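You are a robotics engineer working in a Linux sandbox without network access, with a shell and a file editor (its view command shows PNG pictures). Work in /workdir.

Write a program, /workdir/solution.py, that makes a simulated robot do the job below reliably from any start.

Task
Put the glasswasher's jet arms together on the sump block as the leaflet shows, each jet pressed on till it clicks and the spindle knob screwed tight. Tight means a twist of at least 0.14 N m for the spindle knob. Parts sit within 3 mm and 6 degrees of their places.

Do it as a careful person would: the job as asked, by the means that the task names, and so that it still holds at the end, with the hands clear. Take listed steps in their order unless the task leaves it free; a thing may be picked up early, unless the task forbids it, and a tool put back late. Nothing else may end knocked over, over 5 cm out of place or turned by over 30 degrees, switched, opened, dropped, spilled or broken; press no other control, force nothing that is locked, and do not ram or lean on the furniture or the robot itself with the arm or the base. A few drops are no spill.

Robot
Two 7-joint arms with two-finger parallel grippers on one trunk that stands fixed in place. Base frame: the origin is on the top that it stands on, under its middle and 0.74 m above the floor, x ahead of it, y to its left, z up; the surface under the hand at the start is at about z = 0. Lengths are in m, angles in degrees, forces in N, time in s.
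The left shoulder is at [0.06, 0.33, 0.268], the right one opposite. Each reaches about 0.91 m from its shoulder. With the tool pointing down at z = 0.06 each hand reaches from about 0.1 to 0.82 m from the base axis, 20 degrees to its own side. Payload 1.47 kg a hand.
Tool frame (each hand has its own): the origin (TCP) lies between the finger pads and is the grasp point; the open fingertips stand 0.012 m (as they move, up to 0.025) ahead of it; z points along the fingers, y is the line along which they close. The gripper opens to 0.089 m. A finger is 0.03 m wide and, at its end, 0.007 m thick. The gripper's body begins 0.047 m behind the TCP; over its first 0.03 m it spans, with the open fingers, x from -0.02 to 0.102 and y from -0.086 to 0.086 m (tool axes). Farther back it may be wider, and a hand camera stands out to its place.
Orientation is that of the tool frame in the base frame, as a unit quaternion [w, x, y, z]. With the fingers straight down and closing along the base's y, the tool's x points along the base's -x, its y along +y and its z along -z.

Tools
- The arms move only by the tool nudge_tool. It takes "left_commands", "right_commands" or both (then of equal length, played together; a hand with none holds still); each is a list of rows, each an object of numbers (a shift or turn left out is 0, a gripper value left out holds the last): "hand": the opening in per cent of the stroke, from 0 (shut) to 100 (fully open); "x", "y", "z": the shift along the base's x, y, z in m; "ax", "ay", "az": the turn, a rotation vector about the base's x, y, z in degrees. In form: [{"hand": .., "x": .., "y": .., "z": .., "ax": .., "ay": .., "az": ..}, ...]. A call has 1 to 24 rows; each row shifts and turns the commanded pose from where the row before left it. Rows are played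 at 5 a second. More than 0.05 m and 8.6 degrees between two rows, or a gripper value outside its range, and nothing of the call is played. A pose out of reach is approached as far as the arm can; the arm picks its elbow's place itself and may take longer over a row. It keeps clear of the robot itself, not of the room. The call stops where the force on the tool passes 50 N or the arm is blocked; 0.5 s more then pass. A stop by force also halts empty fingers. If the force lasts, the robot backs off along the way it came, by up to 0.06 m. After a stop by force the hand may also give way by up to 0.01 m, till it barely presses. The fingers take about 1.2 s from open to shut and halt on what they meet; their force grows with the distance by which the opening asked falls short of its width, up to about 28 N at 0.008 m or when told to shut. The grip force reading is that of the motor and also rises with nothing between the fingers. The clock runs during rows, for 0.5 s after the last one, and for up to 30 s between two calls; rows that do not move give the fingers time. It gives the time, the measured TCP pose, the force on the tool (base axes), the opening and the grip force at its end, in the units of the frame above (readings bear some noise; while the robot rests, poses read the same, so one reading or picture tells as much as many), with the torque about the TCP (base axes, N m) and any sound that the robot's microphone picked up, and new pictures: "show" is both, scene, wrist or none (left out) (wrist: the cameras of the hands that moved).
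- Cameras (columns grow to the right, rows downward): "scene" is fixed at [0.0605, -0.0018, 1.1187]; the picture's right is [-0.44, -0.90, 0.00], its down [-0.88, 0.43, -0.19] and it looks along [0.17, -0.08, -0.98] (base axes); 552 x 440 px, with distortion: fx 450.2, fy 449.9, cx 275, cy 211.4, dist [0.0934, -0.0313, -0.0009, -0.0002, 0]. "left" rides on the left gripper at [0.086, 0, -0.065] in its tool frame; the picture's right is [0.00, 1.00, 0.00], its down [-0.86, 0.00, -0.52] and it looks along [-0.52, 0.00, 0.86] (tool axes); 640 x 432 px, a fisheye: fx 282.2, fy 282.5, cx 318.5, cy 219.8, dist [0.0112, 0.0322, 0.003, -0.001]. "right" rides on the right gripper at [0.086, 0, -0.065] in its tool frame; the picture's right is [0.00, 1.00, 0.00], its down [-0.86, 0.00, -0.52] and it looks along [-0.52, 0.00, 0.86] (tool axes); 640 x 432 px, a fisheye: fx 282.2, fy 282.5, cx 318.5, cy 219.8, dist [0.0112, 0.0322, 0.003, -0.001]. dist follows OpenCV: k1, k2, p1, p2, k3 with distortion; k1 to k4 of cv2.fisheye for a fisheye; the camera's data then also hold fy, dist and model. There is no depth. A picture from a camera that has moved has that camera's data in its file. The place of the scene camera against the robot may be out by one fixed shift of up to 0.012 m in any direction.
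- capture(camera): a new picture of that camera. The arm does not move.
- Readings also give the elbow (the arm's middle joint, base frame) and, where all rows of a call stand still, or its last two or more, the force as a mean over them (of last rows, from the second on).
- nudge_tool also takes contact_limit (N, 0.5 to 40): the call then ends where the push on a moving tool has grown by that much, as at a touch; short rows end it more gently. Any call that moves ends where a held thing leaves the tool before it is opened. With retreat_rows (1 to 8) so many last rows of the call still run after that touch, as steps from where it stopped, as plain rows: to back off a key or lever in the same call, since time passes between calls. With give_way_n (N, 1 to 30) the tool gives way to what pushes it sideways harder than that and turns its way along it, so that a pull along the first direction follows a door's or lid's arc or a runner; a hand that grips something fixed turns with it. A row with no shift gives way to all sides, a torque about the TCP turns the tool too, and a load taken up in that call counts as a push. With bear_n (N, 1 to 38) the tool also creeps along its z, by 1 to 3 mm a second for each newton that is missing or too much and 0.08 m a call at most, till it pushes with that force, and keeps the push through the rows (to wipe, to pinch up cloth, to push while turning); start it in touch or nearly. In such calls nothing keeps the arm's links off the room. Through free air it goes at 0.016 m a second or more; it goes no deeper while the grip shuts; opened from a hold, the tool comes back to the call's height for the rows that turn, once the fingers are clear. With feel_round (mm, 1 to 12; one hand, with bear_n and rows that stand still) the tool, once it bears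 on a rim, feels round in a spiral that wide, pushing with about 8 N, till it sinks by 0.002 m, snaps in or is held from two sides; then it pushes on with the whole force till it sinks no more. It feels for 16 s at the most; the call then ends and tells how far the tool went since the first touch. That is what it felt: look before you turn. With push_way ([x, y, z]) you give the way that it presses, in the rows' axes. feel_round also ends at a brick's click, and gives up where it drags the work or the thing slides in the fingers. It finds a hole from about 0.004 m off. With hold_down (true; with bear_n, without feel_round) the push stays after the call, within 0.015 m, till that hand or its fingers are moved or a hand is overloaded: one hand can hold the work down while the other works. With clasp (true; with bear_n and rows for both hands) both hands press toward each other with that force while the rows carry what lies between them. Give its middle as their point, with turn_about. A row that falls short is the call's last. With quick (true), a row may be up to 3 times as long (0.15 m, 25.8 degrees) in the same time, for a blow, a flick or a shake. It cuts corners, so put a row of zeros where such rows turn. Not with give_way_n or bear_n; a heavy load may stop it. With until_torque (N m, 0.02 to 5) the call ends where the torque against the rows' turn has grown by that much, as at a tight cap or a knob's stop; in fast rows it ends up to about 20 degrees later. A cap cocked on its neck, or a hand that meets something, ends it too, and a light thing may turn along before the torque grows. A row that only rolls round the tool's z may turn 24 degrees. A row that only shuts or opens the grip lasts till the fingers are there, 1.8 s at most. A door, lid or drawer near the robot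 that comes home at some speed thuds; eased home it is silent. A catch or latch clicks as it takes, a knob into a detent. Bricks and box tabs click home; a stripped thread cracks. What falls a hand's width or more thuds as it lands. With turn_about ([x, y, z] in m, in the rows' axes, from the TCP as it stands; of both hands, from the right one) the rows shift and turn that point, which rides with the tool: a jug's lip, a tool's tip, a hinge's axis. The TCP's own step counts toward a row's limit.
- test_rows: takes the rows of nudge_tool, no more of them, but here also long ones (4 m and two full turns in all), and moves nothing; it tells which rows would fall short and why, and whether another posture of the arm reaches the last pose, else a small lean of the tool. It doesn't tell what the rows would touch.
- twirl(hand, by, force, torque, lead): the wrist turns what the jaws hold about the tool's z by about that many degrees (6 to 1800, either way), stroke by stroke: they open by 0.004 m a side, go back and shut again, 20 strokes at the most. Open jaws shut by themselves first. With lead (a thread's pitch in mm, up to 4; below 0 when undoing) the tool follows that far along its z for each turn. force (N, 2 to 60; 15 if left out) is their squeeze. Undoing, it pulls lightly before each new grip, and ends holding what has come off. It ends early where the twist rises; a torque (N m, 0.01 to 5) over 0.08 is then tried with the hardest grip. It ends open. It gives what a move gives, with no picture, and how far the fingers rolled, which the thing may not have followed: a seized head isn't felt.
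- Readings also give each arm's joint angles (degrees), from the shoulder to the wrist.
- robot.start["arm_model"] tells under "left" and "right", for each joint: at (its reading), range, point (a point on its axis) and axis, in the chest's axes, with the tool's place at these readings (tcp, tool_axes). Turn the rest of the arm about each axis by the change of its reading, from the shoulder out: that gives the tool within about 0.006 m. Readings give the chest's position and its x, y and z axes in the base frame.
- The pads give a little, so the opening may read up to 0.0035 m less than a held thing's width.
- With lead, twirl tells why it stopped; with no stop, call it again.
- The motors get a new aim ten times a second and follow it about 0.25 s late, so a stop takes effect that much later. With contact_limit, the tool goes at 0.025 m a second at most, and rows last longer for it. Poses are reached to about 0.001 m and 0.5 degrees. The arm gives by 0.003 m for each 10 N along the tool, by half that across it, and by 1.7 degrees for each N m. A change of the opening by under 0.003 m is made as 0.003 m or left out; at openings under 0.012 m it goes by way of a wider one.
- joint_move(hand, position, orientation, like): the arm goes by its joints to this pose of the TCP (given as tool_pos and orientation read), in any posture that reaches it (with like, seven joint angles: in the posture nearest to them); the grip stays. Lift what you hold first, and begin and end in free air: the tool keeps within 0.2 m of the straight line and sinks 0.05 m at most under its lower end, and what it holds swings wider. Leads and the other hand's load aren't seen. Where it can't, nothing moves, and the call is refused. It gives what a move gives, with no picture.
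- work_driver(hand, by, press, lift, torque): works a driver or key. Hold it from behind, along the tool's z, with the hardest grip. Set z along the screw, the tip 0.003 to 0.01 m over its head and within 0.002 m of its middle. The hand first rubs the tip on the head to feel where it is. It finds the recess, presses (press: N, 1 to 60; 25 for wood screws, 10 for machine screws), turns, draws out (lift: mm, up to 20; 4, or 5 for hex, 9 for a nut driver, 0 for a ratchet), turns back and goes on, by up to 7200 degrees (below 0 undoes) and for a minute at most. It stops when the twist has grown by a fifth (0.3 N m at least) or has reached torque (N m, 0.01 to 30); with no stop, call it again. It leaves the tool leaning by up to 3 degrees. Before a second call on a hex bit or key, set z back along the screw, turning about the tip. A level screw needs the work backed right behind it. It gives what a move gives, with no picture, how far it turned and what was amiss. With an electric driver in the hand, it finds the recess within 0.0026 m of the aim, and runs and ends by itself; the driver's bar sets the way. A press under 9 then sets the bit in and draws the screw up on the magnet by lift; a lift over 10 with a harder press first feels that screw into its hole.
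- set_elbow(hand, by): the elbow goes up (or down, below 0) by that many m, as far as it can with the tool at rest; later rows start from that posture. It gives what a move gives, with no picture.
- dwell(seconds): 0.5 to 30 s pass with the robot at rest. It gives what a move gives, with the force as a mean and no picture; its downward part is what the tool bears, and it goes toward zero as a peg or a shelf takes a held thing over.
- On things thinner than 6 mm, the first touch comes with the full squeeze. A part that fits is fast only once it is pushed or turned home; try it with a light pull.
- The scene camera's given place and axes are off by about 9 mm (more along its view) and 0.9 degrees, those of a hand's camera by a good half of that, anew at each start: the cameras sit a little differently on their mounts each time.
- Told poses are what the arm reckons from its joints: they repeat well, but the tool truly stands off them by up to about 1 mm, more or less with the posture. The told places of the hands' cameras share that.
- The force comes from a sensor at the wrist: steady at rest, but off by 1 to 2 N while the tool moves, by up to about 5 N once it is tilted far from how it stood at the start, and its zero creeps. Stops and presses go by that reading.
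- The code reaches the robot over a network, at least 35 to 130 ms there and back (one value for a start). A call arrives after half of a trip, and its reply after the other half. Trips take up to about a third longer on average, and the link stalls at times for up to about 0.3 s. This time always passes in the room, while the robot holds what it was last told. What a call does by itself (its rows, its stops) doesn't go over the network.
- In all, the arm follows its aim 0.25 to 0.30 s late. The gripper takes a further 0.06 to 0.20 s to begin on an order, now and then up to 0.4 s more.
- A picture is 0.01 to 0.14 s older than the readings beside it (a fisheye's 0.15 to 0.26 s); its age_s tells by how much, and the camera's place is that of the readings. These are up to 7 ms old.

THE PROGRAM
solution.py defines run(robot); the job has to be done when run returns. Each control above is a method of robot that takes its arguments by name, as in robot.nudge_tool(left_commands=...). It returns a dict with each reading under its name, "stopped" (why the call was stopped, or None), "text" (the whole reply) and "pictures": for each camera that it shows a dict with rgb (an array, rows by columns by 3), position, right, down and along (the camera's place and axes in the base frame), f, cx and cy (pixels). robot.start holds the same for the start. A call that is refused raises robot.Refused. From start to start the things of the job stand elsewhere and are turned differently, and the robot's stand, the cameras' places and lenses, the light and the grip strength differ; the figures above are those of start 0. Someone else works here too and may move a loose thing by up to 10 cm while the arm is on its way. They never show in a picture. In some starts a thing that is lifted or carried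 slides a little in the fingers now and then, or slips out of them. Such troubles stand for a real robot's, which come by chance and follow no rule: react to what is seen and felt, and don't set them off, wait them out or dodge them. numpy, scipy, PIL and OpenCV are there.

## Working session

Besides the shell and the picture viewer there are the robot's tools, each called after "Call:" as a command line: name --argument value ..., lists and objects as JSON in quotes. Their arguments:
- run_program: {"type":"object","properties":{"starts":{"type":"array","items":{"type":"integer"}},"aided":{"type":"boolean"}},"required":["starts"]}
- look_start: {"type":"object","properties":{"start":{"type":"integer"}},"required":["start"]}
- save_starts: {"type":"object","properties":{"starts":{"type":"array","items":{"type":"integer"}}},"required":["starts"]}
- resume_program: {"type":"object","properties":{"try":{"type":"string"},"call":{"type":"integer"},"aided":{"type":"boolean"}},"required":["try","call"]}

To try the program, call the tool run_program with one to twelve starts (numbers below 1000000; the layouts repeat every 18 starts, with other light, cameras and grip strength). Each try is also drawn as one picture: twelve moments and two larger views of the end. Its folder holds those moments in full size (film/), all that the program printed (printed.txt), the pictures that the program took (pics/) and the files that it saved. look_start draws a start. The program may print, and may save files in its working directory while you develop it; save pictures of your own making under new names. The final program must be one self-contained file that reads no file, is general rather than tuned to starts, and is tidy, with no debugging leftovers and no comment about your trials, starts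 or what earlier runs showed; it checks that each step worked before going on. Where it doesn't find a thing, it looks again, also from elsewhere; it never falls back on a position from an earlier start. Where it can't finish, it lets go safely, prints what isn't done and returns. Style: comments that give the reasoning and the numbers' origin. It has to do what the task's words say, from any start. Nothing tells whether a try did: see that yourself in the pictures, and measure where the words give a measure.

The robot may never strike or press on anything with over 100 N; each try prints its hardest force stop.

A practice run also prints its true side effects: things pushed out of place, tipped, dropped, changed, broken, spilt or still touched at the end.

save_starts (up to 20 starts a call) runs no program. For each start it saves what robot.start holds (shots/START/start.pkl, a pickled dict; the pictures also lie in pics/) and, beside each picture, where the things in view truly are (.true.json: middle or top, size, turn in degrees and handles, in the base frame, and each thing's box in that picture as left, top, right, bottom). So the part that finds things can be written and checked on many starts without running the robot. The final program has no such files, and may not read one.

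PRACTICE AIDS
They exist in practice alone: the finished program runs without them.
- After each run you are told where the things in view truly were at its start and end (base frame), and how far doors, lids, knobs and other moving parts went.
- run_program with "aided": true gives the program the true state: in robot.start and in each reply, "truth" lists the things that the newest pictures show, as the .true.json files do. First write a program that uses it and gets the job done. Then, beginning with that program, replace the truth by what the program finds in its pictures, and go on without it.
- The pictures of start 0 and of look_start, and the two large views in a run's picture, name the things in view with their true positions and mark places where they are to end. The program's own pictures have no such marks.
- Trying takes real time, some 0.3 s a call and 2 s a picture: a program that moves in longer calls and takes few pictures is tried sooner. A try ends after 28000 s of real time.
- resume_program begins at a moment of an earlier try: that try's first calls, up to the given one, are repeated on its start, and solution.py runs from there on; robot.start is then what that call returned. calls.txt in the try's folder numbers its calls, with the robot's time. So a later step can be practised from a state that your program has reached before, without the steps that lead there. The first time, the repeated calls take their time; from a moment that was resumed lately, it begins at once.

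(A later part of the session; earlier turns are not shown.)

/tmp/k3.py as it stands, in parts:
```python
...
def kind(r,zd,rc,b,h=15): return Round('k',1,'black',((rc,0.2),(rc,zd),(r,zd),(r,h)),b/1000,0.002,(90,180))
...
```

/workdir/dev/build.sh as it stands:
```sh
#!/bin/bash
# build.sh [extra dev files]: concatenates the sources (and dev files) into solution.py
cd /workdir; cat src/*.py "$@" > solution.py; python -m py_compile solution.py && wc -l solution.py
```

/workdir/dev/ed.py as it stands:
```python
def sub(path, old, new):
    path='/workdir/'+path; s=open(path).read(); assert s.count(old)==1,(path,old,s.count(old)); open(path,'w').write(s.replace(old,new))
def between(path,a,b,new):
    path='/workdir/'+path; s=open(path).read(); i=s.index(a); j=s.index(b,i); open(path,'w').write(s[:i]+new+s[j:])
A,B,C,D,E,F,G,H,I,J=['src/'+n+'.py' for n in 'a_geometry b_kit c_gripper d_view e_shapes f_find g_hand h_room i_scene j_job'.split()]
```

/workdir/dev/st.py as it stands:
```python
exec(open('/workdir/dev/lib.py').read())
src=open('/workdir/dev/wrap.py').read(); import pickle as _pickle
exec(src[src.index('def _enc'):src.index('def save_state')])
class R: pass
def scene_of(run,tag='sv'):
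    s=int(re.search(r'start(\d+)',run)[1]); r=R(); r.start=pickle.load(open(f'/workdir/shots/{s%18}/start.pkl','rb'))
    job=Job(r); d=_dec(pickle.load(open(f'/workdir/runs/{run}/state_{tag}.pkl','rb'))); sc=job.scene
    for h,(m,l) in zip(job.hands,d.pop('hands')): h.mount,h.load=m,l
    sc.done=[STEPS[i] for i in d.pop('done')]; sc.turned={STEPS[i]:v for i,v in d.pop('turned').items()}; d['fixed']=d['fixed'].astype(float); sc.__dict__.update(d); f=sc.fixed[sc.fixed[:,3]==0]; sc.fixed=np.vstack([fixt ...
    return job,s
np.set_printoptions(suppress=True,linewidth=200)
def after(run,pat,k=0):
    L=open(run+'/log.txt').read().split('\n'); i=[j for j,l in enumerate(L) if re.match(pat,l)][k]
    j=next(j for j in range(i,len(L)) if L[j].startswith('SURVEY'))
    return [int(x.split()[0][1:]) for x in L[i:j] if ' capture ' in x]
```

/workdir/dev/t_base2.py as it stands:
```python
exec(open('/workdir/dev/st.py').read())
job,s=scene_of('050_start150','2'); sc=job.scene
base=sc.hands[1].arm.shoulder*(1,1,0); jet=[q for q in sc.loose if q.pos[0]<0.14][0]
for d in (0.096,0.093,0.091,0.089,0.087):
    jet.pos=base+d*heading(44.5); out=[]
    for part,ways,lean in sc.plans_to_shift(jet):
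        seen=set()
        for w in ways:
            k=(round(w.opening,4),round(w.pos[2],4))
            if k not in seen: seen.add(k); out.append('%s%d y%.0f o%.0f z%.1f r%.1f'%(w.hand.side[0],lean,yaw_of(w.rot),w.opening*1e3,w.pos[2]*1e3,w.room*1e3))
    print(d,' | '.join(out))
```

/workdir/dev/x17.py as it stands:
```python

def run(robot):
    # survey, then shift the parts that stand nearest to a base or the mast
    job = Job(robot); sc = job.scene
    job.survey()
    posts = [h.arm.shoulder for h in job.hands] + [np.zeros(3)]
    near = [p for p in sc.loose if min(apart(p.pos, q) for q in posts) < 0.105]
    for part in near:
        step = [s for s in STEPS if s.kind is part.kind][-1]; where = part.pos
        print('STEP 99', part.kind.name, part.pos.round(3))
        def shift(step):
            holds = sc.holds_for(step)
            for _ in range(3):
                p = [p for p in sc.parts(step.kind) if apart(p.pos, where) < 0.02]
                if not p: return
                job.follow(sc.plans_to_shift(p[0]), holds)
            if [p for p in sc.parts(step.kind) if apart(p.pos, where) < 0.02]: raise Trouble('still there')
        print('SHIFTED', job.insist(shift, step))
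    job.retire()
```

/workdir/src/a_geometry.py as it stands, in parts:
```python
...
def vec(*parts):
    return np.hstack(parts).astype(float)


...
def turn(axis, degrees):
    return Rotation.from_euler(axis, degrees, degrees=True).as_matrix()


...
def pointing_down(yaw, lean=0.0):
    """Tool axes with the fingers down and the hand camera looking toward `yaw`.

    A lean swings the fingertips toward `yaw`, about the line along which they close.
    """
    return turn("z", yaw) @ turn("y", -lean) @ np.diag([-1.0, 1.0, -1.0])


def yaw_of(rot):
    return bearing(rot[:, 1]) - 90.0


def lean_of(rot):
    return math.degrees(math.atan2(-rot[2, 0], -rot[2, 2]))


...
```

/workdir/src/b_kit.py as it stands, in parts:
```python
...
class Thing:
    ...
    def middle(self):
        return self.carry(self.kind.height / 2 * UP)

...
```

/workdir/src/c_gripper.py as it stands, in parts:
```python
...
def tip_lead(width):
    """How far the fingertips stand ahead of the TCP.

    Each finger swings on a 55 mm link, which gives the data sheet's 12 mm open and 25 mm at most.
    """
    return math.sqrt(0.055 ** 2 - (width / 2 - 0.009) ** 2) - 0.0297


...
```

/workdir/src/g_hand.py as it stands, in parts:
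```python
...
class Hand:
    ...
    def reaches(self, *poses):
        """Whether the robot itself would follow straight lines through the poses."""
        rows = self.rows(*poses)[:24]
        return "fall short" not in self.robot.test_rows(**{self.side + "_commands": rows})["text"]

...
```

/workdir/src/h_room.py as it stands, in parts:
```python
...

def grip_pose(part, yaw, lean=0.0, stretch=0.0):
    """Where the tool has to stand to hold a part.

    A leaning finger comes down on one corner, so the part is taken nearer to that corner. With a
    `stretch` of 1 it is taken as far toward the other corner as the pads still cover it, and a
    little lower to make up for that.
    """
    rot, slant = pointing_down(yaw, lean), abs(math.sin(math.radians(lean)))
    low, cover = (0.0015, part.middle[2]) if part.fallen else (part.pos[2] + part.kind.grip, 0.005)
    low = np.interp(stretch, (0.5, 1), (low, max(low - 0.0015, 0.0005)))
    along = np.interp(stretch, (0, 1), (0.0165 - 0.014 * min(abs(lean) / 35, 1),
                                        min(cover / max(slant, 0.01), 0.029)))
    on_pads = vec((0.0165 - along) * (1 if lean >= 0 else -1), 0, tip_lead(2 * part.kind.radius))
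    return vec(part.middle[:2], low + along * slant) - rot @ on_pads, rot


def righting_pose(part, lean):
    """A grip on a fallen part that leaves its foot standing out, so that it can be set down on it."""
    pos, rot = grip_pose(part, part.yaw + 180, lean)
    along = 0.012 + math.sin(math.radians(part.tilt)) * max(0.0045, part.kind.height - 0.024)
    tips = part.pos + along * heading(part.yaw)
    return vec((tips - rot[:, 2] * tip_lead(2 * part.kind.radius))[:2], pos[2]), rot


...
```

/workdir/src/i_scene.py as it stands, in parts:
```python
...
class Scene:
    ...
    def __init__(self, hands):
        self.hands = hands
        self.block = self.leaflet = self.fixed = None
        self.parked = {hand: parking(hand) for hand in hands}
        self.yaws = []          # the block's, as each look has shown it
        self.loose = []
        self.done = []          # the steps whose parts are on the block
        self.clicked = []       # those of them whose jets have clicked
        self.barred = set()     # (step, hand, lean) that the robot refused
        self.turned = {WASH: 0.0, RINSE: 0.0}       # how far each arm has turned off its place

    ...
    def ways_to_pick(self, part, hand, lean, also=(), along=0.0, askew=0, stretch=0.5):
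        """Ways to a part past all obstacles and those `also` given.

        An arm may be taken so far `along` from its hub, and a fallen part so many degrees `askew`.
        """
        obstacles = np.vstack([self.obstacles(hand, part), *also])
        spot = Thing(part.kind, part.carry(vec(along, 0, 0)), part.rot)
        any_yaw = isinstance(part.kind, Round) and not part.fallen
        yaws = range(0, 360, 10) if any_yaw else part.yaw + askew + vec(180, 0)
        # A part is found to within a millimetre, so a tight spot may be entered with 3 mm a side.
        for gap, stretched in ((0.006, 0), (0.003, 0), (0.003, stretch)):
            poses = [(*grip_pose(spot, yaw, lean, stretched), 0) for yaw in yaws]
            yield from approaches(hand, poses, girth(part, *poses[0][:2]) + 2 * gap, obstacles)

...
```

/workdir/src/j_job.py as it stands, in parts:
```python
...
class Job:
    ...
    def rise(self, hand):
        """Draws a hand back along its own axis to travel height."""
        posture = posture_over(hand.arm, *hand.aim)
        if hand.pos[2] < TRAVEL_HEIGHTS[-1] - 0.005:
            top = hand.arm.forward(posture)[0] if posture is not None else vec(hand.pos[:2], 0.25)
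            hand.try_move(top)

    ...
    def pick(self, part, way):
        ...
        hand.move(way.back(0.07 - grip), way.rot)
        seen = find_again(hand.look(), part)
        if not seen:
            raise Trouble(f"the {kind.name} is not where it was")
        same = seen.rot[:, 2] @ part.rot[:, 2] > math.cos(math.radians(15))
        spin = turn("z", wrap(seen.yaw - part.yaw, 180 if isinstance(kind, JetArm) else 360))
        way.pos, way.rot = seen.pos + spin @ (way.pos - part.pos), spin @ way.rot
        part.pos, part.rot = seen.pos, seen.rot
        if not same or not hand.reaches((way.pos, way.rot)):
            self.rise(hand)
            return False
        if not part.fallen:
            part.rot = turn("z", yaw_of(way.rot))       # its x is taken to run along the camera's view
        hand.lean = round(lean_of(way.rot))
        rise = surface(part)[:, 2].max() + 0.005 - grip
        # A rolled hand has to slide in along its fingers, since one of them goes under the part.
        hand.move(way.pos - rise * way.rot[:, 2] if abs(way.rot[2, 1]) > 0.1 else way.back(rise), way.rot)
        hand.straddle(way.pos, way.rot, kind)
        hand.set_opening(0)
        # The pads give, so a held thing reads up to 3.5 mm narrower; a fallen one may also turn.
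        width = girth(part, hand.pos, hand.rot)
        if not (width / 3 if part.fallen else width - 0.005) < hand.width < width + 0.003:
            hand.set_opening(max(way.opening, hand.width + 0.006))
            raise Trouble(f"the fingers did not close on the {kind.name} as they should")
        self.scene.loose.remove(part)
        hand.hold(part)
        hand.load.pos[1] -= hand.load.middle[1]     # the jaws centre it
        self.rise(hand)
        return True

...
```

```bash
cd /workdir; python - <<'E'
exec(open('/workdir/dev/ed.py').read())
between(H,'def grip_pose','def righting_pose','''def grip_pose(part, yaw, lean=0.0, stretch=0.0):
    """Where the tool has to stand to hold a part.

    A leaning finger comes down on one corner, so the part is taken nearer to that corner. With a
    `stretch` of 1 it is taken as far toward the other corner as the pads still cover it, and a
    little lower to make up for that. A steep lean is chosen for want of room, and always stretches.
    """
    rot, slant = pointing_down(yaw, lean), abs(math.sin(math.radians(lean)))
    low, cover = (0.0015, part.middle[2]) if part.fallen else (part.pos[2] + part.kind.grip, 0.006)
    stretch = 1 if abs(lean) > 25 and not part.fallen else stretch
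    low = np.interp(stretch, (0.5, 1), (low, max(low - 0.0015, 0.0005)))
    along = np.interp(stretch, (0, 1), (0.0165 - 0.014 * min(abs(lean) / 35, 1),
                                        min(cover / max(slant, 0.01), 0.029)))
    on_pads = vec((0.0165 - along) * (1 if lean >= 0 else -1), 0, tip_lead(2 * part.kind.radius))
    return vec(part.middle[:2], low + along * slant) - rot @ on_pads, rot


''')
sub(I,'''        self.barred = set()     # (step, hand, lean) that the robot refused
''','''        self.barred = set()     # (step or loose part, hand, lean) that the robot refused
''')
sub(I,'''        obstacles = np.vstack([self.obstacles(hand, part), *also])
''','''        if (part, hand, lean) in self.barred:
            return
        obstacles = np.vstack([self.obstacles(hand, part), *also])
''')
sub(J,'''        if not same or not hand.reaches((way.pos, way.rot)):
            self.rise(hand)
            return False
        if not part.fallen:
            part.rot = turn("z", yaw_of(way.rot))       # its x is taken to run along the camera's view
        hand.lean = round(lean_of(way.rot))
''','''        hand.lean = round(lean_of(way.rot))
        if not same or not hand.reaches((way.pos, way.rot)):
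            if same:
                self.scene.barred.add((part, hand, hand.lean))
            self.rise(hand)
            return False
        if not part.fallen:
            part.rot = turn("z", yaw_of(way.rot))       # its x is taken to run along the camera's view
''')
E
dev/build.sh; python dev/t_base2.py; dev/build.sh dev/x17.py dev/wrap.py dev/wrap2.py
```

```text
2240 solution.py
0.096 l22 y-140 o22 z31.6 r2.6 | l28 y-140 o28 z30.6 r10.2 | l28 y-140 o22 z30.6 r9.9 | r28 y-140 o28 z30.6 r10.2 | r28 y-140 o22 z30.6 r9.9 | l33 y-140 o28 z30.7 r9.7 | l33 y-140 o22 z30.7 r9.4 | r33 y-140 o28 z30.7 r9.7 | r33 y-140 o22 z30.7 r9.4 | l-55 y50 o28 z28.5 r12.0 | l-55 y50 o22 z28.5 r12.0 | l22 y-140 o22 z30.1 r6.4 | l28 y-140 o28 z30.6 r10.2 | l28 y-140 o22 z30.6 r9.9 | r28 y-140 o28 z30.6 r10.2 | r28 y-140 o22 z30.6 r9.9 | l33 y-140 o28 z30.7 r9.7 | l33 y-140 o22 z30.7 r9.4 | r33 y-140 o28 z30.7 r9.7 | r33 y-140 o22 z30.7 r9.4 | l-55 y50 o28 z28.5 r12.0 | l-55 y50 o22 z28.5 r12.0
0.093 l28 y-140 o28 z30.6 r7.2 | l28 y-140 o22 z30.6 r7.0 | r28 y-140 o28 z30.6 r7.2 | r28 y-140 o22 z30.6 r7.0 | l33 y-140 o28 z30.7 r6.7 | l33 y-140 o22 z30.7 r6.4 | r33 y-140 o28 z30.7 r6.7 | r33 y-140 o22 z30.7 r6.4 | l-55 y40 o28 z28.5 r10.4 | l-55 y40 o22 z28.5 r10.1 | l22 y-140 o22 z30.1 r3.4 | l28 y-140 o28 z30.6 r7.2 | l28 y-140 o22 z30.6 r7.0 | r28 y-140 o28 z30.6 r7.2 | r28 y-140 o22 z30.6 r7.0 | l33 y-140 o28 z30.7 r6.7 | l33 y-140 o22 z30.7 r6.4 | r33 y-140 o28 z30.7 r6.7 | r33 y-140 o22 z30.7 r6.4 | l-55 y40 o28 z28.5 r10.4 | l-55 y40 o22 z28.5 r10.1
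0.091 l28 y-140 o28 z30.6 r5.3 | l28 y-140 o22 z30.6 r5.0 | l33 y-140 o28 z30.7 r4.8 | l33 y-140 o22 z30.7 r4.5 | r33 y-140 o28 z30.7 r4.8 | r33 y-140 o22 z30.7 r4.5 | l-55 y40 o28 z28.5 r8.5 | l-55 y40 o22 z28.5 r8.1 | l28 y-140 o28 z30.6 r5.3 | l28 y-140 o22 z30.6 r5.0 | l33 y-140 o28 z30.7 r4.8 | l33 y-140 o22 z30.7 r4.5 | r33 y-140 o28 z30.7 r4.8 | r33 y-140 o22 z30.7 r4.5 | l-55 y40 o28 z28.5 r8.5 | l-55 y40 o22 z28.5 r8.1
0.089 l28 y-140 o28 z30.6 r3.3 | l28 y-140 o22 z30.6 r3.0 | l33 y-140 o28 z30.7 r2.8 | l33 y-140 o22 z30.7 r2.5 | r33 y-140 o28 z30.7 r2.8 | r33 y-140 o22 z30.7 r2.5 | l-55 y40 o28 z28.5 r6.5 | l-55 y40 o22 z28.5 r6.1 | l28 y-140 o28 z30.6 r3.3 | l28 y-140 o22 z30.6 r3.0 | l33 y-140 o28 z30.7 r2.8 | l33 y-140 o22 z30.7 r2.5 | r33 y-140 o28 z30.7 r2.8 | r33 y-140 o22 z30.7 r2.5 | l-55 y40 o28 z28.5 r6.5 | l-55 y40 o22 z28.5 r6.1
0.087 l-55 y40 o28 z28.5 r4.5 | l-55 y40 o22 z28.5 r4.2 | l-55 y40 o28 z28.5 r4.5 | l-55 y40 o22 z28.5 r4.2
2388 solution.py
```

Call:
run_program --starts '[132,114,60,42,121]' --aided true

```text
start 132: the program ran to its end; ended at 99 s after 60 calls; force stops 0; side effects: none; picture: runs/055_start132/film.png
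truly, at the start (base frame, m): filter middle [0.53, -0.538, 0.025], turned -137.0 degrees; overflow pipe middle [0.217, -0.581, 0.026], turned -107.0 degrees; slip ring middle [0.277, 0.034, 0.005], turned 43.0 degrees; slip ring middle [0.212, 0.154, 0.005], turned 19.0 degrees; wash arm middle [0.42, 0.312, 0.014], turned 79.0 degrees; spacer middle [0.303, -0.378, 0.011], turned 36.0 degrees; rinse arm middle [0.336, 0.248, 0.011], turned -91.0 degrees; blue jet middle [0.443, -0.188, 0.009], turned -161.0 degrees; blue jet middle [0.45, 0.056, 0.009], turned -10.0 degrees; blue jet middle [0.229, -0.027, 0.009], turned -7.0 degrees; blue jet middle [0.174, -0.07, 0.009], turned -142.0 degrees; blue jet middle [0.442, -0.059, 0.009], turned 135.0 degrees; blue jet middle [0.159, 0.065, 0.009], turned 164.0 degrees; red jet middle [0.431, -0.348, 0.009], turned -77.0 degrees; red jet middle [0.125, -0.266, 0.009], turned -145.0 degrees; spindle knob middle [0.522, -0.438, 0.008], turned 125.0 degrees
truly, at the end (base frame, m): filter middle [0.53, -0.538, 0.025], turned -137.0 degrees; overflow pipe middle [0.217, -0.581, 0.026], turned -107.0 degrees; slip ring middle [0.277, 0.034, 0.005], turned 43.0 degrees; slip ring middle [0.212, 0.154, 0.005], turned 19.0 degrees; wash arm middle [0.42, 0.312, 0.014], turned 79.0 degrees; spacer middle [0.303, -0.378, 0.011], turned 36.0 degrees; rinse arm middle [0.336, 0.248, 0.011], turned -91.0 degrees; blue jet middle [0.443, -0.188, 0.009], turned -161.0 degrees; blue jet middle [0.45, 0.056, 0.009], turned -10.0 degrees; blue jet middle [0.229, -0.027, 0.009], turned -7.0 degrees; blue jet middle [0.174, -0.07, 0.009], turned -142.0 degrees; blue jet middle [0.442, -0.059, 0.009], turned 135.0 degrees; blue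 jet middle [0.159, 0.065, 0.009], turned 164.0 degrees; red jet middle [0.431, -0.348, 0.009], turned -77.0 degrees; red jet middle [0.36, 0.06, 0.009], turned 130.0 degrees; spindle knob middle [0.522, -0.438, 0.008], turned 125.0 degrees

start 114: the program ran to its end; ended at 99 s after 61 calls; force stops 0; side effects: none; picture: runs/055_start114/film.png
truly, at the start (base frame, m): filter middle [0.53, -0.538, 0.025], turned -137.0 degrees; overflow pipe middle [0.217, -0.581, 0.026], turned -107.0 degrees; slip ring middle [0.277, 0.034, 0.005], turned 43.0 degrees; slip ring middle [0.212, 0.154, 0.005], turned 19.0 degrees; wash arm middle [0.42, 0.312, 0.014], turned 79.0 degrees; spacer middle [0.303, -0.378, 0.011], turned 36.0 degrees; rinse arm middle [0.336, 0.248, 0.011], turned -91.0 degrees; blue jet middle [0.443, -0.188, 0.009], turned -161.0 degrees; blue jet middle [0.45, 0.056, 0.009], turned -10.0 degrees; blue jet middle [0.229, -0.027, 0.009], turned -7.0 degrees; blue jet middle [0.174, -0.07, 0.009], turned -142.0 degrees; blue jet middle [0.442, -0.059, 0.009], turned 135.0 degrees; blue jet middle [0.159, 0.065, 0.009], turned 164.0 degrees; red jet middle [0.431, -0.348, 0.009], turned -77.0 degrees; red jet middle [0.125, -0.266, 0.009], turned -145.0 degrees; spindle knob middle [0.522, -0.438, 0.008], turned 125.0 degrees
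truly, at the end (base frame, m): filter middle [0.53, -0.538, 0.025], turned -137.0 degrees; overflow pipe middle [0.217, -0.581, 0.026], turned -107.0 degrees; slip ring middle [0.277, 0.034, 0.005], turned 43.0 degrees; slip ring middle [0.212, 0.154, 0.005], turned 19.0 degrees; wash arm middle [0.42, 0.312, 0.014], turned 79.0 degrees; spacer middle [0.303, -0.378, 0.011], turned 36.0 degrees; rinse arm middle [0.336, 0.248, 0.011], turned -91.0 degrees; blue jet middle [0.443, -0.188, 0.009], turned -161.0 degrees; blue jet middle [0.45, 0.056, 0.009], turned -10.0 degrees; blue jet middle [0.229, -0.027, 0.009], turned -7.0 degrees; blue jet middle [0.174, -0.07, 0.009], turned -142.0 degrees; blue jet middle [0.442, -0.059, 0.009], turned 135.0 degrees; blue jet middle [0.159, 0.065, 0.009], turned 164.0 degrees; red jet middle [0.431, -0.348, 0.009], turned -77.0 degrees; red jet middle [0.12, 0.001, 0.009], turned 115.0 degrees; spindle knob middle [0.522, -0.438, 0.008], turned 125.0 degrees

start 60: the program ran to its end; ended at 94 s after 61 calls; force stops 0; side effects: none; picture: runs/055_start60/film.png
truly, at the start (base frame, m): filter middle [0.53, -0.538, 0.025], turned -137.0 degrees; overflow pipe middle [0.217, -0.581, 0.026], turned -107.0 degrees; slip ring middle [0.277, 0.034, 0.005], turned 43.0 degrees; slip ring middle [0.212, 0.154, 0.005], turned 19.0 degrees; wash arm middle [0.42, 0.312, 0.014], turned 79.0 degrees; spacer middle [0.303, -0.378, 0.011], turned 36.0 degrees; rinse arm middle [0.336, 0.248, 0.011], turned -91.0 degrees; blue jet middle [0.443, -0.188, 0.009], turned -161.0 degrees; blue jet middle [0.45, 0.056, 0.009], turned -10.0 degrees; blue jet middle [0.229, -0.027, 0.009], turned -7.0 degrees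; blue jet middle [0.174, -0.07, 0.009], turned -142.0 degrees; blue jet middle [0.442, -0.059, 0.009], turned 135.0 degrees; blue jet middle [0.159, 0.065, 0.009], turned 164.0 degrees; red jet middle [0.431, -0.348, 0.009], turned -77.0 degrees; red jet middle [0.125, -0.266, 0.009], turned -145.0 degrees; spindle knob middle [0.522, -0.438, 0.008], turned 125.0 degrees
truly, at the end (base frame, m): filter middle [0.53, -0.538, 0.025], turned -137.0 degrees; overflow pipe middle [0.217, -0.581, 0.026], turned -107.0 degrees; slip ring middle [0.277, 0.034, 0.005], turned 43.0 degrees; slip ring middle [0.212, 0.154, 0.005], turned 19.0 degrees; wash arm middle [0.42, 0.312, 0.014], turned 79.0 degrees; spacer middle [0.303, -0.378, 0.011], turned 36.0 degrees; rinse arm middle [0.336, 0.248, 0.011], turned -91.0 degrees; blue jet middle [0.443, -0.188, 0.009], turned -161.0 degrees; blue jet middle [0.45, 0.056, 0.009], turned -10.0 degrees; blue jet middle [0.229, -0.027, 0.009], turned -7.0 degrees; blue jet middle [0.174, -0.07, 0.009], turned -142.0 degrees; blue jet middle [0.442, -0.059, 0.009], turned 135.0 degrees; blue jet middle [0.159, 0.065, 0.009], turned 164.0 degrees; red jet middle [0.431, -0.348, 0.009], turned -77.0 degrees; red jet middle [0.119, 0.001, 0.009], turned 113.0 degrees; spindle knob middle [0.522, -0.438, 0.008], turned 125.0 degrees

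start 42: the program ran to its end; ended at 99 s after 61 calls; force stops 0; side effects: none; picture: runs/055_start42/film.png
truly, at the start (base frame, m): filter middle [0.53, -0.538, 0.025], turned -137.0 degrees; overflow pipe middle [0.217, -0.581, 0.026], turned -107.0 degrees; slip ring middle [0.277, 0.034, 0.005], turned 43.0 degrees; slip ring middle [0.212, 0.154, 0.005], turned 19.0 degrees; wash arm middle [0.42, 0.312, 0.014], turned 79.0 degrees; spacer middle [0.303, -0.378, 0.011], turned 36.0 degrees; rinse arm middle [0.336, 0.248, 0.011], turned -91.0 degrees; blue jet middle [0.443, -0.188, 0.009], turned -161.0 degrees; blue jet middle [0.45, 0.056, 0.009], turned -10.0 degrees; blue jet middle [0.229, -0.027, 0.009], turned -7.0 degrees; blue jet middle [0.174, -0.07, 0.009], turned -142.0 degrees; blue jet middle [0.442, -0.059, 0.009], turned 135.0 degrees; blue jet middle [0.159, 0.065, 0.009], turned 164.0 degrees; red jet middle [0.431, -0.348, 0.009], turned -77.0 degrees; red jet middle [0.125, -0.266, 0.009], turned -145.0 degrees; spindle knob middle [0.522, -0.438, 0.008], turned 125.0 degrees
truly, at the end (base frame, m): filter middle [0.53, -0.538, 0.025], turned -137.0 degrees; overflow pipe middle [0.217, -0.581, 0.026], turned -107.0 degrees; slip ring middle [0.277, 0.034, 0.005], turned 43.0 degrees; slip ring middle [0.212, 0.154, 0.005], turned 19.0 degrees; wash arm middle [0.42, 0.312, 0.014], turned 79.0 degrees; spacer middle [0.303, -0.378, 0.011], turned 36.0 degrees; rinse arm middle [0.336, 0.248, 0.011], turned -91.0 degrees; blue jet middle [0.443, -0.188, 0.009], turned -161.0 degrees; blue jet middle [0.45, 0.056, 0.009], turned -10.0 degrees; blue jet middle [0.229, -0.027, 0.009], turned -7.0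 degrees; blue jet middle [0.174, -0.07, 0.009], turned -142.0 degrees; blue jet middle [0.442, -0.059, 0.009], turned 135.0 degrees; blue jet middle [0.159, 0.065, 0.009], turned 164.0 degrees; red jet middle [0.431, -0.348, 0.009], turned -77.0 degrees; red jet middle [0.119, 0.001, 0.009], turned 116.0 degrees; spindle knob middle [0.522, -0.438, 0.008], turned 125.0 degrees

start 121: the program ran to its end; ended at 97 s after 65 calls; force stops 0; side effects: none; picture: runs/055_start121/film.png
truly, at the start (base frame, m): filter middle [0.376, -0.566, 0.025], turned -16.0 degrees; overflow pipe middle [0.381, -0.645, 0.026], turned -24.0 degrees; slip ring middle [0.179, -0.122, 0.005], turned -157.0 degrees; slip ring middle [0.245, -0.091, 0.005], turned 36.0 degrees; wash arm middle [0.473, 0.183, 0.014], turned 73.0 degrees; spacer middle [0.307, -0.623, 0.011], turned -100.0 degrees; rinse arm middle [0.243, 0.081, 0.011], turned 82.0 degrees; blue jet middle [0.304, -0.038, 0.009], turned 171.0 degrees; blue jet middle [0.346, -0.134, 0.009], turned 53.0 degrees; blue jet middle [0.397, -0.327, 0.009], turned -149.0 degrees; blue jet middle [0.154, -0.296, 0.009], turned 111.0 degrees; blue jet middle [0.368, 0.137, 0.009], turned 161.0 degrees; blue jet middle [0.326, 0.042, 0.009], turned 134.0 degrees; red jet middle [0.247, -0.166, 0.009], turned 141.0 degrees; red jet middle [0.2, -0.479, 0.009], turned -100.0 degrees; spindle knob middle [0.103, -0.455, 0.008], turned -95.0 degrees
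truly, at the end (base frame, m): filter middle [0.376, -0.566, 0.025], turned -16.0 degrees; overflow pipe middle [0.381, -0.645, 0.026], turned -24.0 degrees; slip ring middle [0.179, -0.122, 0.005], turned -157.0 degrees; slip ring middle [0.245, -0.091, 0.005], turned 36.0 degrees; wash arm middle [0.473, 0.183, 0.014], turned 73.0 degrees; spacer middle [0.307, -0.623, 0.011], turned -100.0 degrees; rinse arm middle [0.243, 0.081, 0.011], turned 82.0 degrees; blue jet middle [0.304, -0.038, 0.009], turned 171.0 degrees; blue jet middle [0.346, -0.134, 0.009], turned 53.0 degrees; blue jet middle [0.397, -0.327, 0.009], turned -149.0 degrees; blue jet middle [0.42, 0.361, 0.009], turned -24.0 degrees; blue jet middle [0.368, 0.137, 0.009], turned 161.0 degrees; blue jet middle [0.326, 0.042, 0.009], turned 134.0 degrees; red jet middle [0.247, -0.166, 0.009], turned 141.0 degrees; red jet middle [0.2, -0.479, 0.009], turned -100.0 degrees; spindle knob middle [0.103, -0.455, 0.008], turned -95.0 degrees
```

```bash
cd /workdir; for r in runs/055*; do echo == $r; grep "^STEP\|^PICK\|^SHIFTED\|^Trouble\|^LEFT\|would fall\|Traceback\|hand=0" $r/log.txt | cut -c1-175; done
```

```text
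== runs/055_start114
STEP 99 red jet [ 0.128 -0.264  0.   ]
PICK red jet left [ 0.128 -0.264  0.   ] tilt 0 yaw -140 lean 28
  #50 nudge l {'rows': '1  hand=0'} -> [131.7, -260.8, 30.3] F[-1.1, 0.6, -0.3] T[-0.09, -0.14, 0.08] w16.0 g28 t80  
LEFT AT [0.12 0.   0.  ] 0
SHIFTED True
== runs/055_start121
STEP 99 blue jet [ 0.158 -0.294 -0.   ]
  #43 test_rows left {'rows': '7 x-90.4 y-52.3 z-258.3'}: left hand would fall short: row 4, 5, 6, 7 (row 4: the arm would meet the other arm; short by 0.031 m and 0.0 degrees
  #46 test_rows left {'rows': '7 x-90.4 y-52.3 z-258.3'}: left hand would fall short: row 4, 5, 6, 7 (row 4: the arm would meet the other arm; short by 0.012 m and 0.0 degrees
PICK blue jet left [ 0.158 -0.294 -0.   ] tilt 0 yaw -120 lean 28
  #56 nudge l {'rows': '1  hand=0'} -> [157.7, -287.6, 30.5] F[0.0, -0.3, 0.2] T[0.05, 0.01, -0.05] w17.9 g28 t80  
LEFT AT [0.42 0.36 0.  ] 0
SHIFTED True
== runs/055_start132
STEP 99 red jet [ 0.126 -0.265  0.   ]
PICK red jet left [ 0.126 -0.265  0.   ] tilt 0 yaw -140 lean 28
  #50 nudge l {'rows': '1  hand=0'} -> [131.7, -260.5, 30.7] F[0.0, -0.8, 0.0] T[0.1, 0.0, -0.03] w16.0 g28 t83  
LEFT AT [0.36 0.06 0.  ] 0
SHIFTED True
== runs/055_start42
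STEP 99 red jet [ 0.127 -0.265  0.   ]
PICK red jet left [ 0.127 -0.265  0.   ] tilt 0 yaw -140 lean 28
  #50 nudge l {'rows': '1  hand=0'} -> [132.7, -260.1, 30.4] F[-0.7, 0.2, -0.2] T[-0.05, -0.07, 0.05] w16.0 g28 t81  
LEFT AT [0.12 0.   0.  ] 0
SHIFTED True
== runs/055_start60
STEP 99 red jet [ 0.128 -0.265  0.   ]
PICK red jet left [ 0.128 -0.265  0.   ] tilt 0 yaw -140 lean 28
  #50 nudge l {'rows': '1  hand=0'} -> [133.1, -260.0, 30.6] F[-0.1, 0.3, 1.2] T[-0.01, -0.02, -0.02] w16.0 g28 t76  
LEFT AT [ 0.12 -0.    0.  ] 0
SHIFTED True
```

```bash
cd /workdir; dev/build.sh; (python dev/t_dry.py runs/013* > /tmp/dry1.txt 2>&1 &  python dev/t_dry.py runs/014* > /tmp/dry2.txt 2>&1; wait); cat /tmp/dry1.txt /tmp/dry2.txt | sort -n | cut -c1-260
```

```text
2240 solution.py
0 ovL fiR slR reR15 >(0.12,0.15,l15,t0) waL blR blR blR blL blR blR spR spL8 >(0.15,0.00,l8,t0) riL reRt reR8 slL spR | swings [24, 45] t=24
1 ovR fiR slR waL blR blR blR blLt blR8 blR28 >(0.12,0.15,l28,t0) blRt spLt reR >(0.18,0.03,l0,t0) reL8t >(0.27,0.06,l8,t0) riL reR reR slR spR15 | swings [22, 44] t=30
2 ovR fiL8t^0.22 slR blL >(0.51,0.42,l0,t0) waL blR blR blR blL blR8 blL spR reL >(0.15,0.03,l0,t0) riL reR reR15 slR8 spR | swings [29, 39] t=20
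3 ovR fiR8 slR waL blR blR blR blRt blR8 blL8 spR riL reR reR slR spR | swings [14, 36] t=20
4 ovR fiR slR spL15t >(0.54,0.24,l15,t0) spR15 >(0.54,-0.45,l15,t0) waL blR blR blR blL blR blL8 spR riR-8t reR reR8 slR spL | swings [20, 39] t=23
5 ovR fiL8^0.25 slR waL blR blR blR blL blR blL spR riL reR reL8t slRt spR15t | swings [29, 39] t=20
6 ovR fiR slR reL28 >(0.33,0.03,l28,t0) waL blR blR blR blR blR blL spR8 riL reR reR slR spR | swings [16, 35] t=16
7 ovL8t fiR slL waL blR blR blR blL blR blR spR reR >(0.15,0.15,l0,t0) riL reR reR slL8 spR | swings [24, 40] t=23
8 ovR fiR slR blL >(0.15,0.00,l0,t0) blL15t >(0.54,0.45,l15,t0) reR >(0.15,0.15,l0,t0) waL blR blR blR blL blR8 blLt spR28 >(0.15,0.03,l28,t0) spR riL reR reR slR spR | swings [28, 48] t=22
9 ovR fiR8 slRt waL blR blR blR blL blR blL spR riL reR8t reR15 slL8 spR | swings [22, 35] t=20
10 ovR fiR15 slL blR15 >(0.54,-0.45,l15,t0) waL blL@50 blL blL8@30[T8] blL blR8@30[T8] blR spR reL8 >(0.27,0.09,l8,t0) riR-15t reR reR slR22 >(0.54,-0.45,l22,t0) slR spR15 | swings [25, 43] t=26
11 ovR fiR slR blL8 >(0.15,0.03,l8,t0) waL blR blR blL^0.25 blR8 blL8t blR15t spR28 >(0.39,-0.51,l28,t0) spR riL reR reR slL spR | swings [26, 40] t=19
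12 ovR8 fiR slR spL22 >(0.54,0.30,l22,t0) waL blR blR blR blL blR blL spR reL >(0.15,0.00,l0,t0) riL reR reL-8@30 slR spL | swings [35, 41] t=21
13 ovR fiR slR spR22 >(0.15,0.12,l22,t0) blL22t >(0.42,0.39,l22,t0) reL >(0.42,-0.03,l0,t0) waL^0.25 blR blR blR blR blR blL spR riR reR reR22[T28] slR spR | swings [15, 41] t=26
14 ovR fiR slR waL blR blR blR blL blR8 blL8 spR8 riR15t reR reR slR spR | swings [14, 35] t=22
15 ovR fiL8^0.25 slR blL >(0.54,0.36,l0,t0) spL22 >(0.54,0.45,l22,t0) reR15t >(0.21,-0.60,l15,t0) waL blR blL blR blL blR blL8t spL reR >(0.48,-0.48,l0,t0) riR reR reR slR spR | swings [38, 46] t=27
16 ovL fiL8^0.25 slR waL blR blR blR blR blR blL spR8t riR15 reR reR15 slL spR | swings [19, 33] t=19
17 ovR fiR15t slR spR22 >(0.18,-0.03,l22,t0) waL blR blR blR blR blR8 blR8 spR riL33 >(0.15,-0.06,l33,t0) riR reR reR8[T8] slL spR | swings [13, 43] t=20
```

```bash
cd /workdir; cat src/d_view.py; cat src/e_shapes.py
```

```text
# ---------------------------------------------------------------------------------- pictures

# The hand camera's nominal place and axes (right, down, along) in the tool frame.
CAMERA_PLACE = np.array([0.086, 0.0, -0.065])
CAMERA_AXES = Rotation.from_euler("zy", [90, -31.12], degrees=True).as_matrix()


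class View:
    """A hand camera's picture with the pose of the tool that took it."""

    def __init__(self, picture, tool_pos, tool_rot, width, mount):
        self.lens = {key: picture[key] for key in ("f", "fy", "cx", "cy", "dist")}
        self.rgb = cv2.GaussianBlur(picture["rgb"].astype(np.float32), (0, 0), 0.6)
        self.tool_pos, self.tool_rot, self.width = tool_pos, tool_rot, width
        self.screens = []       # things that hide what is behind them
        self.colours = self.unhidden = None
        self.set_mount(mount)

    def set_mount(self, mount):
        """`mount` is the camera's shift (m) and turn (rad) off its nominal place, in its axes."""
        self.pos = self.from_tool(CAMERA_PLACE + CAMERA_AXES @ mount[:3])
        self.rot = self.tool_rot @ CAMERA_AXES @ Rotation.from_rotvec(mount[3:6]).as_matrix()

    def from_tool(self, points):
        return self.tool_pos + points @ self.tool_rot.T

    def past(self, screens):
        """The same picture, for looking at what is not behind these things."""
        view = copy.copy(self)
        view.screens, view.unhidden = screens, None
        return view

    def project(self, points):
        """Pixels of base-frame points, by OpenCV's fisheye model."""
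        x, y, z = np.moveaxis((points - self.pos) @ self.rot, -1, 0)
        radius = np.maximum(np.hypot(x, y), 1e-9)
        angle = np.minimum(np.arctan2(radius, z), 1.6)
        scale = angle * np.polyval([*self.lens["dist"][::-1], 1.0], angle * angle) / radius
        return np.stack([self.lens["cx"] + self.lens["f"] * x * scale,
                         self.lens["cy"] + self.lens["fy"] * y * scale], -1)

    def ray(self, pixels):
        """The directions in the base frame in which pixels look."""
        offset = (pixels - (self.lens["cx"], self.lens["cy"])) / (self.lens["f"], self.lens["fy"])
        bent = angle = np.linalg.norm(offset, axis=-1, keepdims=True)
        for _ in range(8):
            angle = bent / np.polyval([*self.lens["dist"][::-1], 1.0], angle * angle)
        return np.concatenate([unit(offset) * np.sin(angle), np.cos(angle)], -1) @ self.rot.T

    def in_frame(self, pixels):
        """Within the picture and its image circle, whose rim is black from about 325 px on."""
        rows, columns = self.rgb.shape[:2]
        u, v = pixels[..., 0], pixels[..., 1]
        return ((u > 3) & (u < columns - 4) & (v > 3) & (v < rows - 4)
                & (np.hypot(u - self.lens["cx"], v - self.lens["cy"]) < 315))

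    def hidden(self, points, margin=0.001):
        """Which points lie behind the hand's own fingers or body, or behind a screen."""
        tool = Thing("hand", self.tool_pos, self.tool_rot)
        boxes = [(tool, vec(x0, y0, -0.15), vec(x1, y1, z))
                 for x0, x1, y0, y1, z in gripper_boxes(self.width)[:11]]
        behind = np.zeros(points.shape[:-1], bool)
        for frame, low, high in boxes + [(thing, *thing.bounds()) for thing in self.screens]:
            eye = frame.local(self.pos)
            way = frame.local(points) - eye
            way = np.where(np.abs(way) < 1e-9, 1e-9, way)
            first, second = (low - margin - eye) / way, (high + margin - eye) / way
            enter, leave = np.minimum(first, second).max(-1), np.maximum(first, second).min(-1)
            behind |= (enter < leave) & (enter < 1) & (leave > 0)
        return behind

    def sees(self, points):
        return self.in_frame(self.project(points)) & ~self.hidden(points)

    def open_pixels(self):
        """1 where the picture shows the room, 0 where it shows the hand, a screen or nothing."""
        if self.unhidden is None:
            rows, columns = self.rgb.shape[:2]
            pixels = np.dstack(np.meshgrid(np.arange(1.5, columns, 4), np.arange(1.5, rows, 4)))
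            free = self.in_frame(pixels) & ~self.hidden(self.pos + self.ray(pixels), 0.002)
            self.unhidden = cv2.resize(free.astype(np.float32), (columns, rows))
        return self.unhidden

    def sample(self, pixels, image=None, how=cv2.INTER_LINEAR):
        image = self.rgb if image is None else image
        rows = pixels.reshape(-1, pixels.shape[-2], 2).astype(np.float32)
        values = cv2.remap(image, rows, None, how, borderMode=cv2.BORDER_REPLICATE)
        return values.reshape(pixels.shape[:-1] + image.shape[2:])


# Edges of a model are arrays of shape (n, 2, 3): a point on an edge and a second one 0.1 mm
# further along it, so that moving or projecting the array takes the edge's direction along.

def join(*edges):
    return np.concatenate(edges)


def line(start, end, count):
    points = np.linspace(start, end, count)
    return np.stack([points, points + 1e-4 * unit(np.subtract(end, start))], 1)


def arc(radius, z, start=0.0, span=360.0, count=36):
    angles = np.radians(start + span * (np.arange(count) + 0.5) / count)
    angles = np.stack([angles, angles + 1e-4 / radius], 1)
    return np.stack([radius * np.cos(angles), radius * np.sin(angles), np.full_like(angles, z)], -1)


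def across(view, edges):
    """Where edges lie in the picture, and the direction across them."""
    pixels = view.project(edges)
    along = unit(pixels[..., 1, :] - pixels[..., 0, :])
    return pixels[..., 0, :], np.stack([along[..., 1], -along[..., 0]], -1)


def edge_contrast(view, edges):
    """Relative change of colour over 2 px across each edge; edges may have leading axes."""
    pixels, normals = across(view, edges)
    a, b = view.sample(pixels + normals), view.sample(pixels - normals)
    return np.linalg.norm(a - b, axis=-1) / (np.linalg.norm(a + b, axis=-1) / 2 + 20)


def nearest_edges(view, edges, reach):
    """Looks up to `reach` px across each model edge for the picture's edge, to a fraction of a px.

    Gives the pixels, the normals and which of them showed an edge at all.
    """
    pixels, normals = across(view, edges)
    steps = np.arange(-reach - 0.75, reach + 0.8, 0.25)
    colours = view.sample(pixels[:, None] + steps[:, None] * normals[:, None], how=cv2.INTER_CUBIC)
    slope = np.linalg.norm(colours[:, 4:] - colours[:, :-4], axis=-1)
    left, middle, right = slope[:, :-2], slope[:, 1:-1], slope[:, 2:]
    steps = steps[3:-3]
    peaks = middle * ((middle >= left) & (middle > right)) / (1 + (steps / reach) ** 2)
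    pick = np.arange(len(edges)), peaks.argmax(1)
    bend = np.minimum(left[pick] - 2 * middle[pick] + right[pick], -1e-6)
    offset = steps[pick[1]] + 0.25 * np.clip((left[pick] - right[pick]) / (2 * bend), -1, 1)
    # Grain alone makes slopes of up to about 3 grey levels a pixel.
    return pixels + offset[:, None] * normals, normals, peaks[pick] > 3.5


def best_guess(views, model, guesses):
    """Of the guessed parameters, those whose edges show the most contrast."""
    scores = np.zeros(len(guesses))
    for view in views:
        edges = np.array([model(view, guess) for guess in guesses])
        pixels = view.project(edges[..., 0, :])
        # The cap and the root keep a few glaring edges from outvoting many faint ones.
        contrast = np.sqrt(np.minimum(edge_contrast(view, edges), 0.25))
        shown = view.sample(pixels, view.open_pixels()) > 0.9
        if shown.any():
            scores += np.where(shown, contrast, contrast[shown].mean()).sum(1)
    return np.array(guesses[scores.argmax()], float)


def fit_edges(views, model, start, spread, reaches=(3.0, 1.5, 1.0), occluded=True):
    """Adjusts the parameters of `model(view, parameters)` till its edges lie on the pictures'.

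    `spread` tells how far each parameter may be expected to lie from `start`. Gives the
    parameters, how many edges were found within 0.7 px, and how many were in sight.
    """
    start, spread = np.array(start, float), np.array(spread, float)
    values = start.copy()
    for reach in reaches:
        matches, shown_count = [], 0
        for view in views:
            edges = model(view, values)
            shown = view.sees(edges[:, 0]) if occluded else np.ones(len(edges), bool)
            pixels, normals, found = nearest_edges(view, edges, reach)
            keep = shown & found
            matches.append((view, keep, pixels[keep], normals[keep]))
            shown_count += shown.sum()
        if sum(keep.sum() for _, keep, _, _ in matches) < 2 * len(values) + 4:
            return values, 0, shown_count

        def misses(trial):
            points = [model(view, trial)[keep, 0] for view, keep, _, _ in matches]
            return np.concatenate([((view.project(at) - pixels) * normals).sum(1) for at, (
                view, _, pixels, normals) in zip(points, matches)])

        def cost(steps):
            # A good edge is found to about 0.2 px, which sets the weight of the expectation.
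            return np.r_[misses(start + steps * spread), 0.2 * steps / np.hypot(1, steps / 3) ** 0.5]

        steps = least_squares(cost, (values - start) / spread, loss="cauchy", f_scale=0.25 * reach,
                              max_nfev=12).x
        values = start + steps * spread
    return values, (np.abs(misses(values)) < 0.7).sum(), shown_count


def calibrate(views):
    """Finds how a hand camera really sits on its mount, from the fingers in its pictures.

    The fingers are the one thing whose place in the tool frame is known exactly, and they stand
    just where the camera has to be right. Pictures at several openings fix all six freedoms.
    """
    # The mount may be out by 2 cm, so first try shifts on a grid of 1.5 x 1.5 x 3 mm.
    shifts = np.mgrid[-0.018:0.0181:0.0015, -0.018:0.0181:0.0015, -0.024:0.0241:0.003]
    shifts = shifts.reshape(3, -1).T
    scores = np.zeros(len(shifts))
    for view in views:
        view.set_mount(np.zeros(6))
        edges = view.from_tool(finger_outline(view.width)[::2])
        pixels, normals = across(view, edges[None] - (shifts @ view.rot.T)[:, None, None])
        grey = cv2.GaussianBlur(np.log(view.rgb.mean(2) + 10), (0, 0), 1.5)
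        a, b = view.sample(pixels + 3 * normals, grey), view.sample(pixels - 3 * normals, grey)
        # Fingers are black: an edge counts the more, the darker its dark side is.
        dark = np.minimum(a, b) < np.percentile(grey[grey > math.log(14)], 25)
        scores += (np.minimum(np.abs(a - b), 0.6) * dark).sum(1)

    def model(view, mount):
        view.set_mount(mount)
        return view.from_tool(finger_outline(view.width))

    # The camera's axes are good to about 0.4 degrees (0.007 rad).
    return fit_edges(views, model, vec(shifts[scores.argmax()], 0, 0, 0),
                     [0.003] * 3 + [0.007] * 3, reaches=(5.0, 3.0, 1.5, 1.0), occluded=False)[0]


# ------------------------------------------------------------------------ what things look like

def unobscured(edges, eye, solid):
    """The edges from which the way to the eye does not run through `solid(x, y, z)`."""
    way = edges[:, :1] + np.linspace(0.001, 0.06, 40)[:, None] * unit(eye - edges[:, :1])
    return edges[~solid(*np.moveaxis(way, -1, 0)).any(1)]


def turned_edges(profile, bore, eye):
    """The edges of a turned part that show from `eye`, both in the part's own frame."""
    radii, heights = np.array(profile, float).T / 1000
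    edges = [arc(radius, z) for radius, z in zip(radii, heights)]
    if bore > 0.003:
        edges += [arc(bore, heights[-1], count=20), arc(bore, heights[0], count=20)]
    for r0, z0, r1, z1 in zip(radii, heights, radii[1:], heights[1:]):
        if z1 > z0:
            # The line of sight grazes a cone's flank this far round from the eye's side.
            cosine = (r0 + (r1 - r0) * (eye[2] - z0) / (z1 - z0)) / max(apart(eye, (0, 0)), 1e-6)
            for side in (-1, 1) if abs(cosine) < 1 else ():
                way = heading(bearing(eye) + side * math.degrees(math.acos(cosine)))
                flank = line(r0 * way + z0 * UP, r1 * way + z1 * UP, 3 + int((z1 - z0) / 0.003))
                edges.append(flank[1:-1])

    def solid(x, y, z):
        return ((z > heights[0]) & (z < heights[-1]) & (np.hypot(x, y) > bore)
                & (np.hypot(x, y) < np.interp(z, heights, radii) - 1e-4))

    return unobscured(join(*edges), eye, solid)


def arm_edges(kind):
    """The outline of a jet arm's top face, with its bore and the tops of its nipples."""
    z, (inner, outer) = kind.height, kind.half_widths
    root = math.sqrt(kind.radius ** 2 - inner ** 2)
    bulge = math.degrees(math.acos(inner / kind.radius)) - 8
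    edges = [arc(kind.bore, z, count=24)]
    for a in (-1, 1):
        edges.append(arc(kind.radius, z, 90 * a - bulge, 2 * bulge, 8))
        edges.append(line(vec(a * kind.reach, -0.6 * outer, z), vec(a * kind.reach, 0.6 * outer, z), 5))
        edges += [line(vec(a * root, b * inner, z), vec(a * kind.reach, b * outer, z), 24)[1:-1]
                  for b in (-1, 1)]
        edges += [arc(kind.nipple_radius, z + NIPPLE_HEIGHT, count=10) + vec(a * x, 0, 0)
                  for x in kind.nipples]
    return join(*edges)


def peg_edges(kind, x, eye):
    """The edges of the nipple that stands so far along an arm."""
    profile = [(1000 * kind.nipple_radius, 1000 * z) for z in (kind.height, kind.height + NIPPLE_HEIGHT)]
    return turned_edges(profile, 0, eye - vec(x, 0, 0)) + vec(x, 0, 0)


def nipple_edges(arm, x, view):
    """One nipple and the stretch of the arm's outline next to it."""
    outline = arm_edges(arm.kind)
    outline = outline[(np.abs(outline[:, 0, 0] - x) < 0.025) & (outline[:, 0, 2] < arm.kind.height + 0.001)]
    return join(outline, peg_edges(arm.kind, x, arm.local(view.pos)))


def fallen_arm_edges(kind, eye):
    """The outlines of both faces and the nipples, as far as they show from `eye`."""
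    top = arm_edges(kind)
    top = top[top[:, 0, 2] < kind.height + 0.001]
    nipples = [peg_edges(kind, side * x, eye)[::3] for x in kind.nipples for side in (1, -1)]

    def solid(x, y, z):
        bar = (np.abs(y) < kind.width_at(np.abs(x)) / 2 - 5e-4) & (np.abs(x) < kind.reach)
        return (z > 0) & (z < kind.height) & (bar | (np.hypot(x, y) < kind.radius - 1e-4))

    return unobscured(join(top, top * (1, 1, 0), *nipples), eye, solid)


def block_edges():
    corners = [vec(a * BLOCK_HALF[0], b * BLOCK_HALF[1], BLOCK_TOP)
               for a, b in ((1, 1), (-1, 1), (-1, -1), (1, -1))]
    sides = [line(a, b, 26)[1:-1] for a, b in zip(corners, corners[1:] + corners[:1])]
    return join(*sides, *(arc(radius, BLOCK_TOP) + vec(x, 0, 0) for x, radius in WELLS.values()))


def spindle_edges(block, view):
    """The spindle's thread and the shoulder under it."""
    edges = turned_edges(((5.9, 124),) + SPINDLE_PROFILE[3:], 0, block.local(view.pos))
    return edges[edges[:, 0, 2] > 0.125]


def edges_of(thing, view):
    eye = thing.local(view.pos)
    if isinstance(thing.kind, Round):
        return turned_edges(thing.kind.profile, thing.kind.bore, eye)
    if isinstance(thing.kind, JetArm):
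        return fallen_arm_edges(thing.kind, eye) if thing.fallen else arm_edges(thing.kind)
    return join(block_edges(), turned_edges(SPINDLE_PROFILE, 0, eye))


def fit_thing(views, thing, spread, search=(), axes=np.eye(3), edges=edges_of):
    """Moves a thing's model till it fits the pictures; gives the thing so moved and the fit's worth,
    which is the share of its edges in sight that were found.

    `spread` holds the expected error of its shift along `axes` (m) and of its turn about them
    (degrees), 0 where it is fixed. `search` lists (index, range, step) to be tried as well.
    """
    spread = np.array(spread, float)
    free = spread > 0
    own = {view: edges(thing, view) for view in views}

    def moved(values):
        change = np.zeros(6)
        change[free] = values
        spin = Rotation.from_rotvec(axes @ change[3:], degrees=True).as_matrix()
        return Thing(thing.kind, thing.pos + axes @ change[:3], spin @ thing.rot)

    def model(view, values):
        return moved(values).carry(own[view])

    values, found, shown = fit_edges(views, model, np.zeros(free.sum()), spread[free])
    if search:
        grids = np.meshgrid(*(np.arange(-span, span + step / 2, step) for _, span, step in search))
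        guesses = np.zeros((grids[0].size, 6))
        for (index, _, _), grid in zip(search, grids):
            guesses[:, index] = grid.ravel()
        rival = fit_edges(views, model, best_guess(views, model, guesses[:, free]), spread[free])
        # Among many guesses one may fit by chance, so it has to be clearly better.
        if rival[1] > found + 0.1 * shown:
            values, found, shown = rival[0], rival[1], max(shown, rival[2])
    return moved(values), found / max(shown, 10)


def ramp(value, low, high):
    return np.clip((value - low) / (high - low), 0, 1)


def colour_maps(view):
    """For each colour, how much each pixel is of it (0 to 1).

    Colours are taken as log ratios to the bench's green in the same picture, which cancels
    exposure and colour cast. Against the bench, grey things come out 0.3 less green than red.
    """
    if view.colours is None:
        logs = np.log(view.rgb + 6)
        ahead = view.pos + view.rot[:, 2] * view.pos[2]
        spots = np.mgrid[-0.25:0.25:0.01, -0.25:0.25:0.01, 0:1].reshape(3, -1).T + ahead * (1, 1, 0)
        samples = view.sample(view.project(spots[view.sees(spots)]), logs)
        greenness = samples[:, 1] - samples[:, 0]
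        bench = np.median(samples[greenness > np.percentile(greenness, 85) - 0.12], 0)
        red, green, blue = np.moveaxis(logs - bench, -1, 0)
        over_red, over_blue = green - red, green - blue
        grey = ramp(-over_red, 0.10, 0.20) * ramp(-over_red, -0.75, -0.55) * ramp(
            -np.abs(over_blue), -0.40, -0.25)
        mat = ramp(-np.abs(over_red), -0.20, -0.12) * ramp(-np.abs(over_blue), -0.22, -0.14)
        lit = (mat * ramp(green, -1.0, -0.75)).astype(np.float32)
        # Black plastic is glossy and mirrors the green, so it is told by being darker than the
        # bench right around it.
        shade = green - cv2.blur(lit * green, (61, 61)) / (cv2.blur(lit, (61, 61)) + 0.02)
        dull = ramp(-np.abs(over_red + 0.1), -0.45, -0.30) * ramp(-np.abs(over_blue), -0.35, -0.22)
        view.colours = {
            "bench": lit,
            "grey": grey,
            "blue": ramp(-over_blue, 0.22, 0.42),
            "red": ramp(-over_red, 0.70, 1.00) * ramp(-over_blue, -0.75, -0.50),
            "yellow": ramp(over_blue, 0.45, 0.75) * ramp(-over_red, 0.20, 0.35),
            "green": ramp(over_blue, 0.18, 0.32) * ramp(over_red, 0.10, 0.25),
            "white": grey * ramp(green, 0.10, 0.30),
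            "black": np.maximum(dull * ramp(-shade, 0.40, 0.60), grey * ramp(-shade, 0.15, 0.30))}
    return view.colours
```

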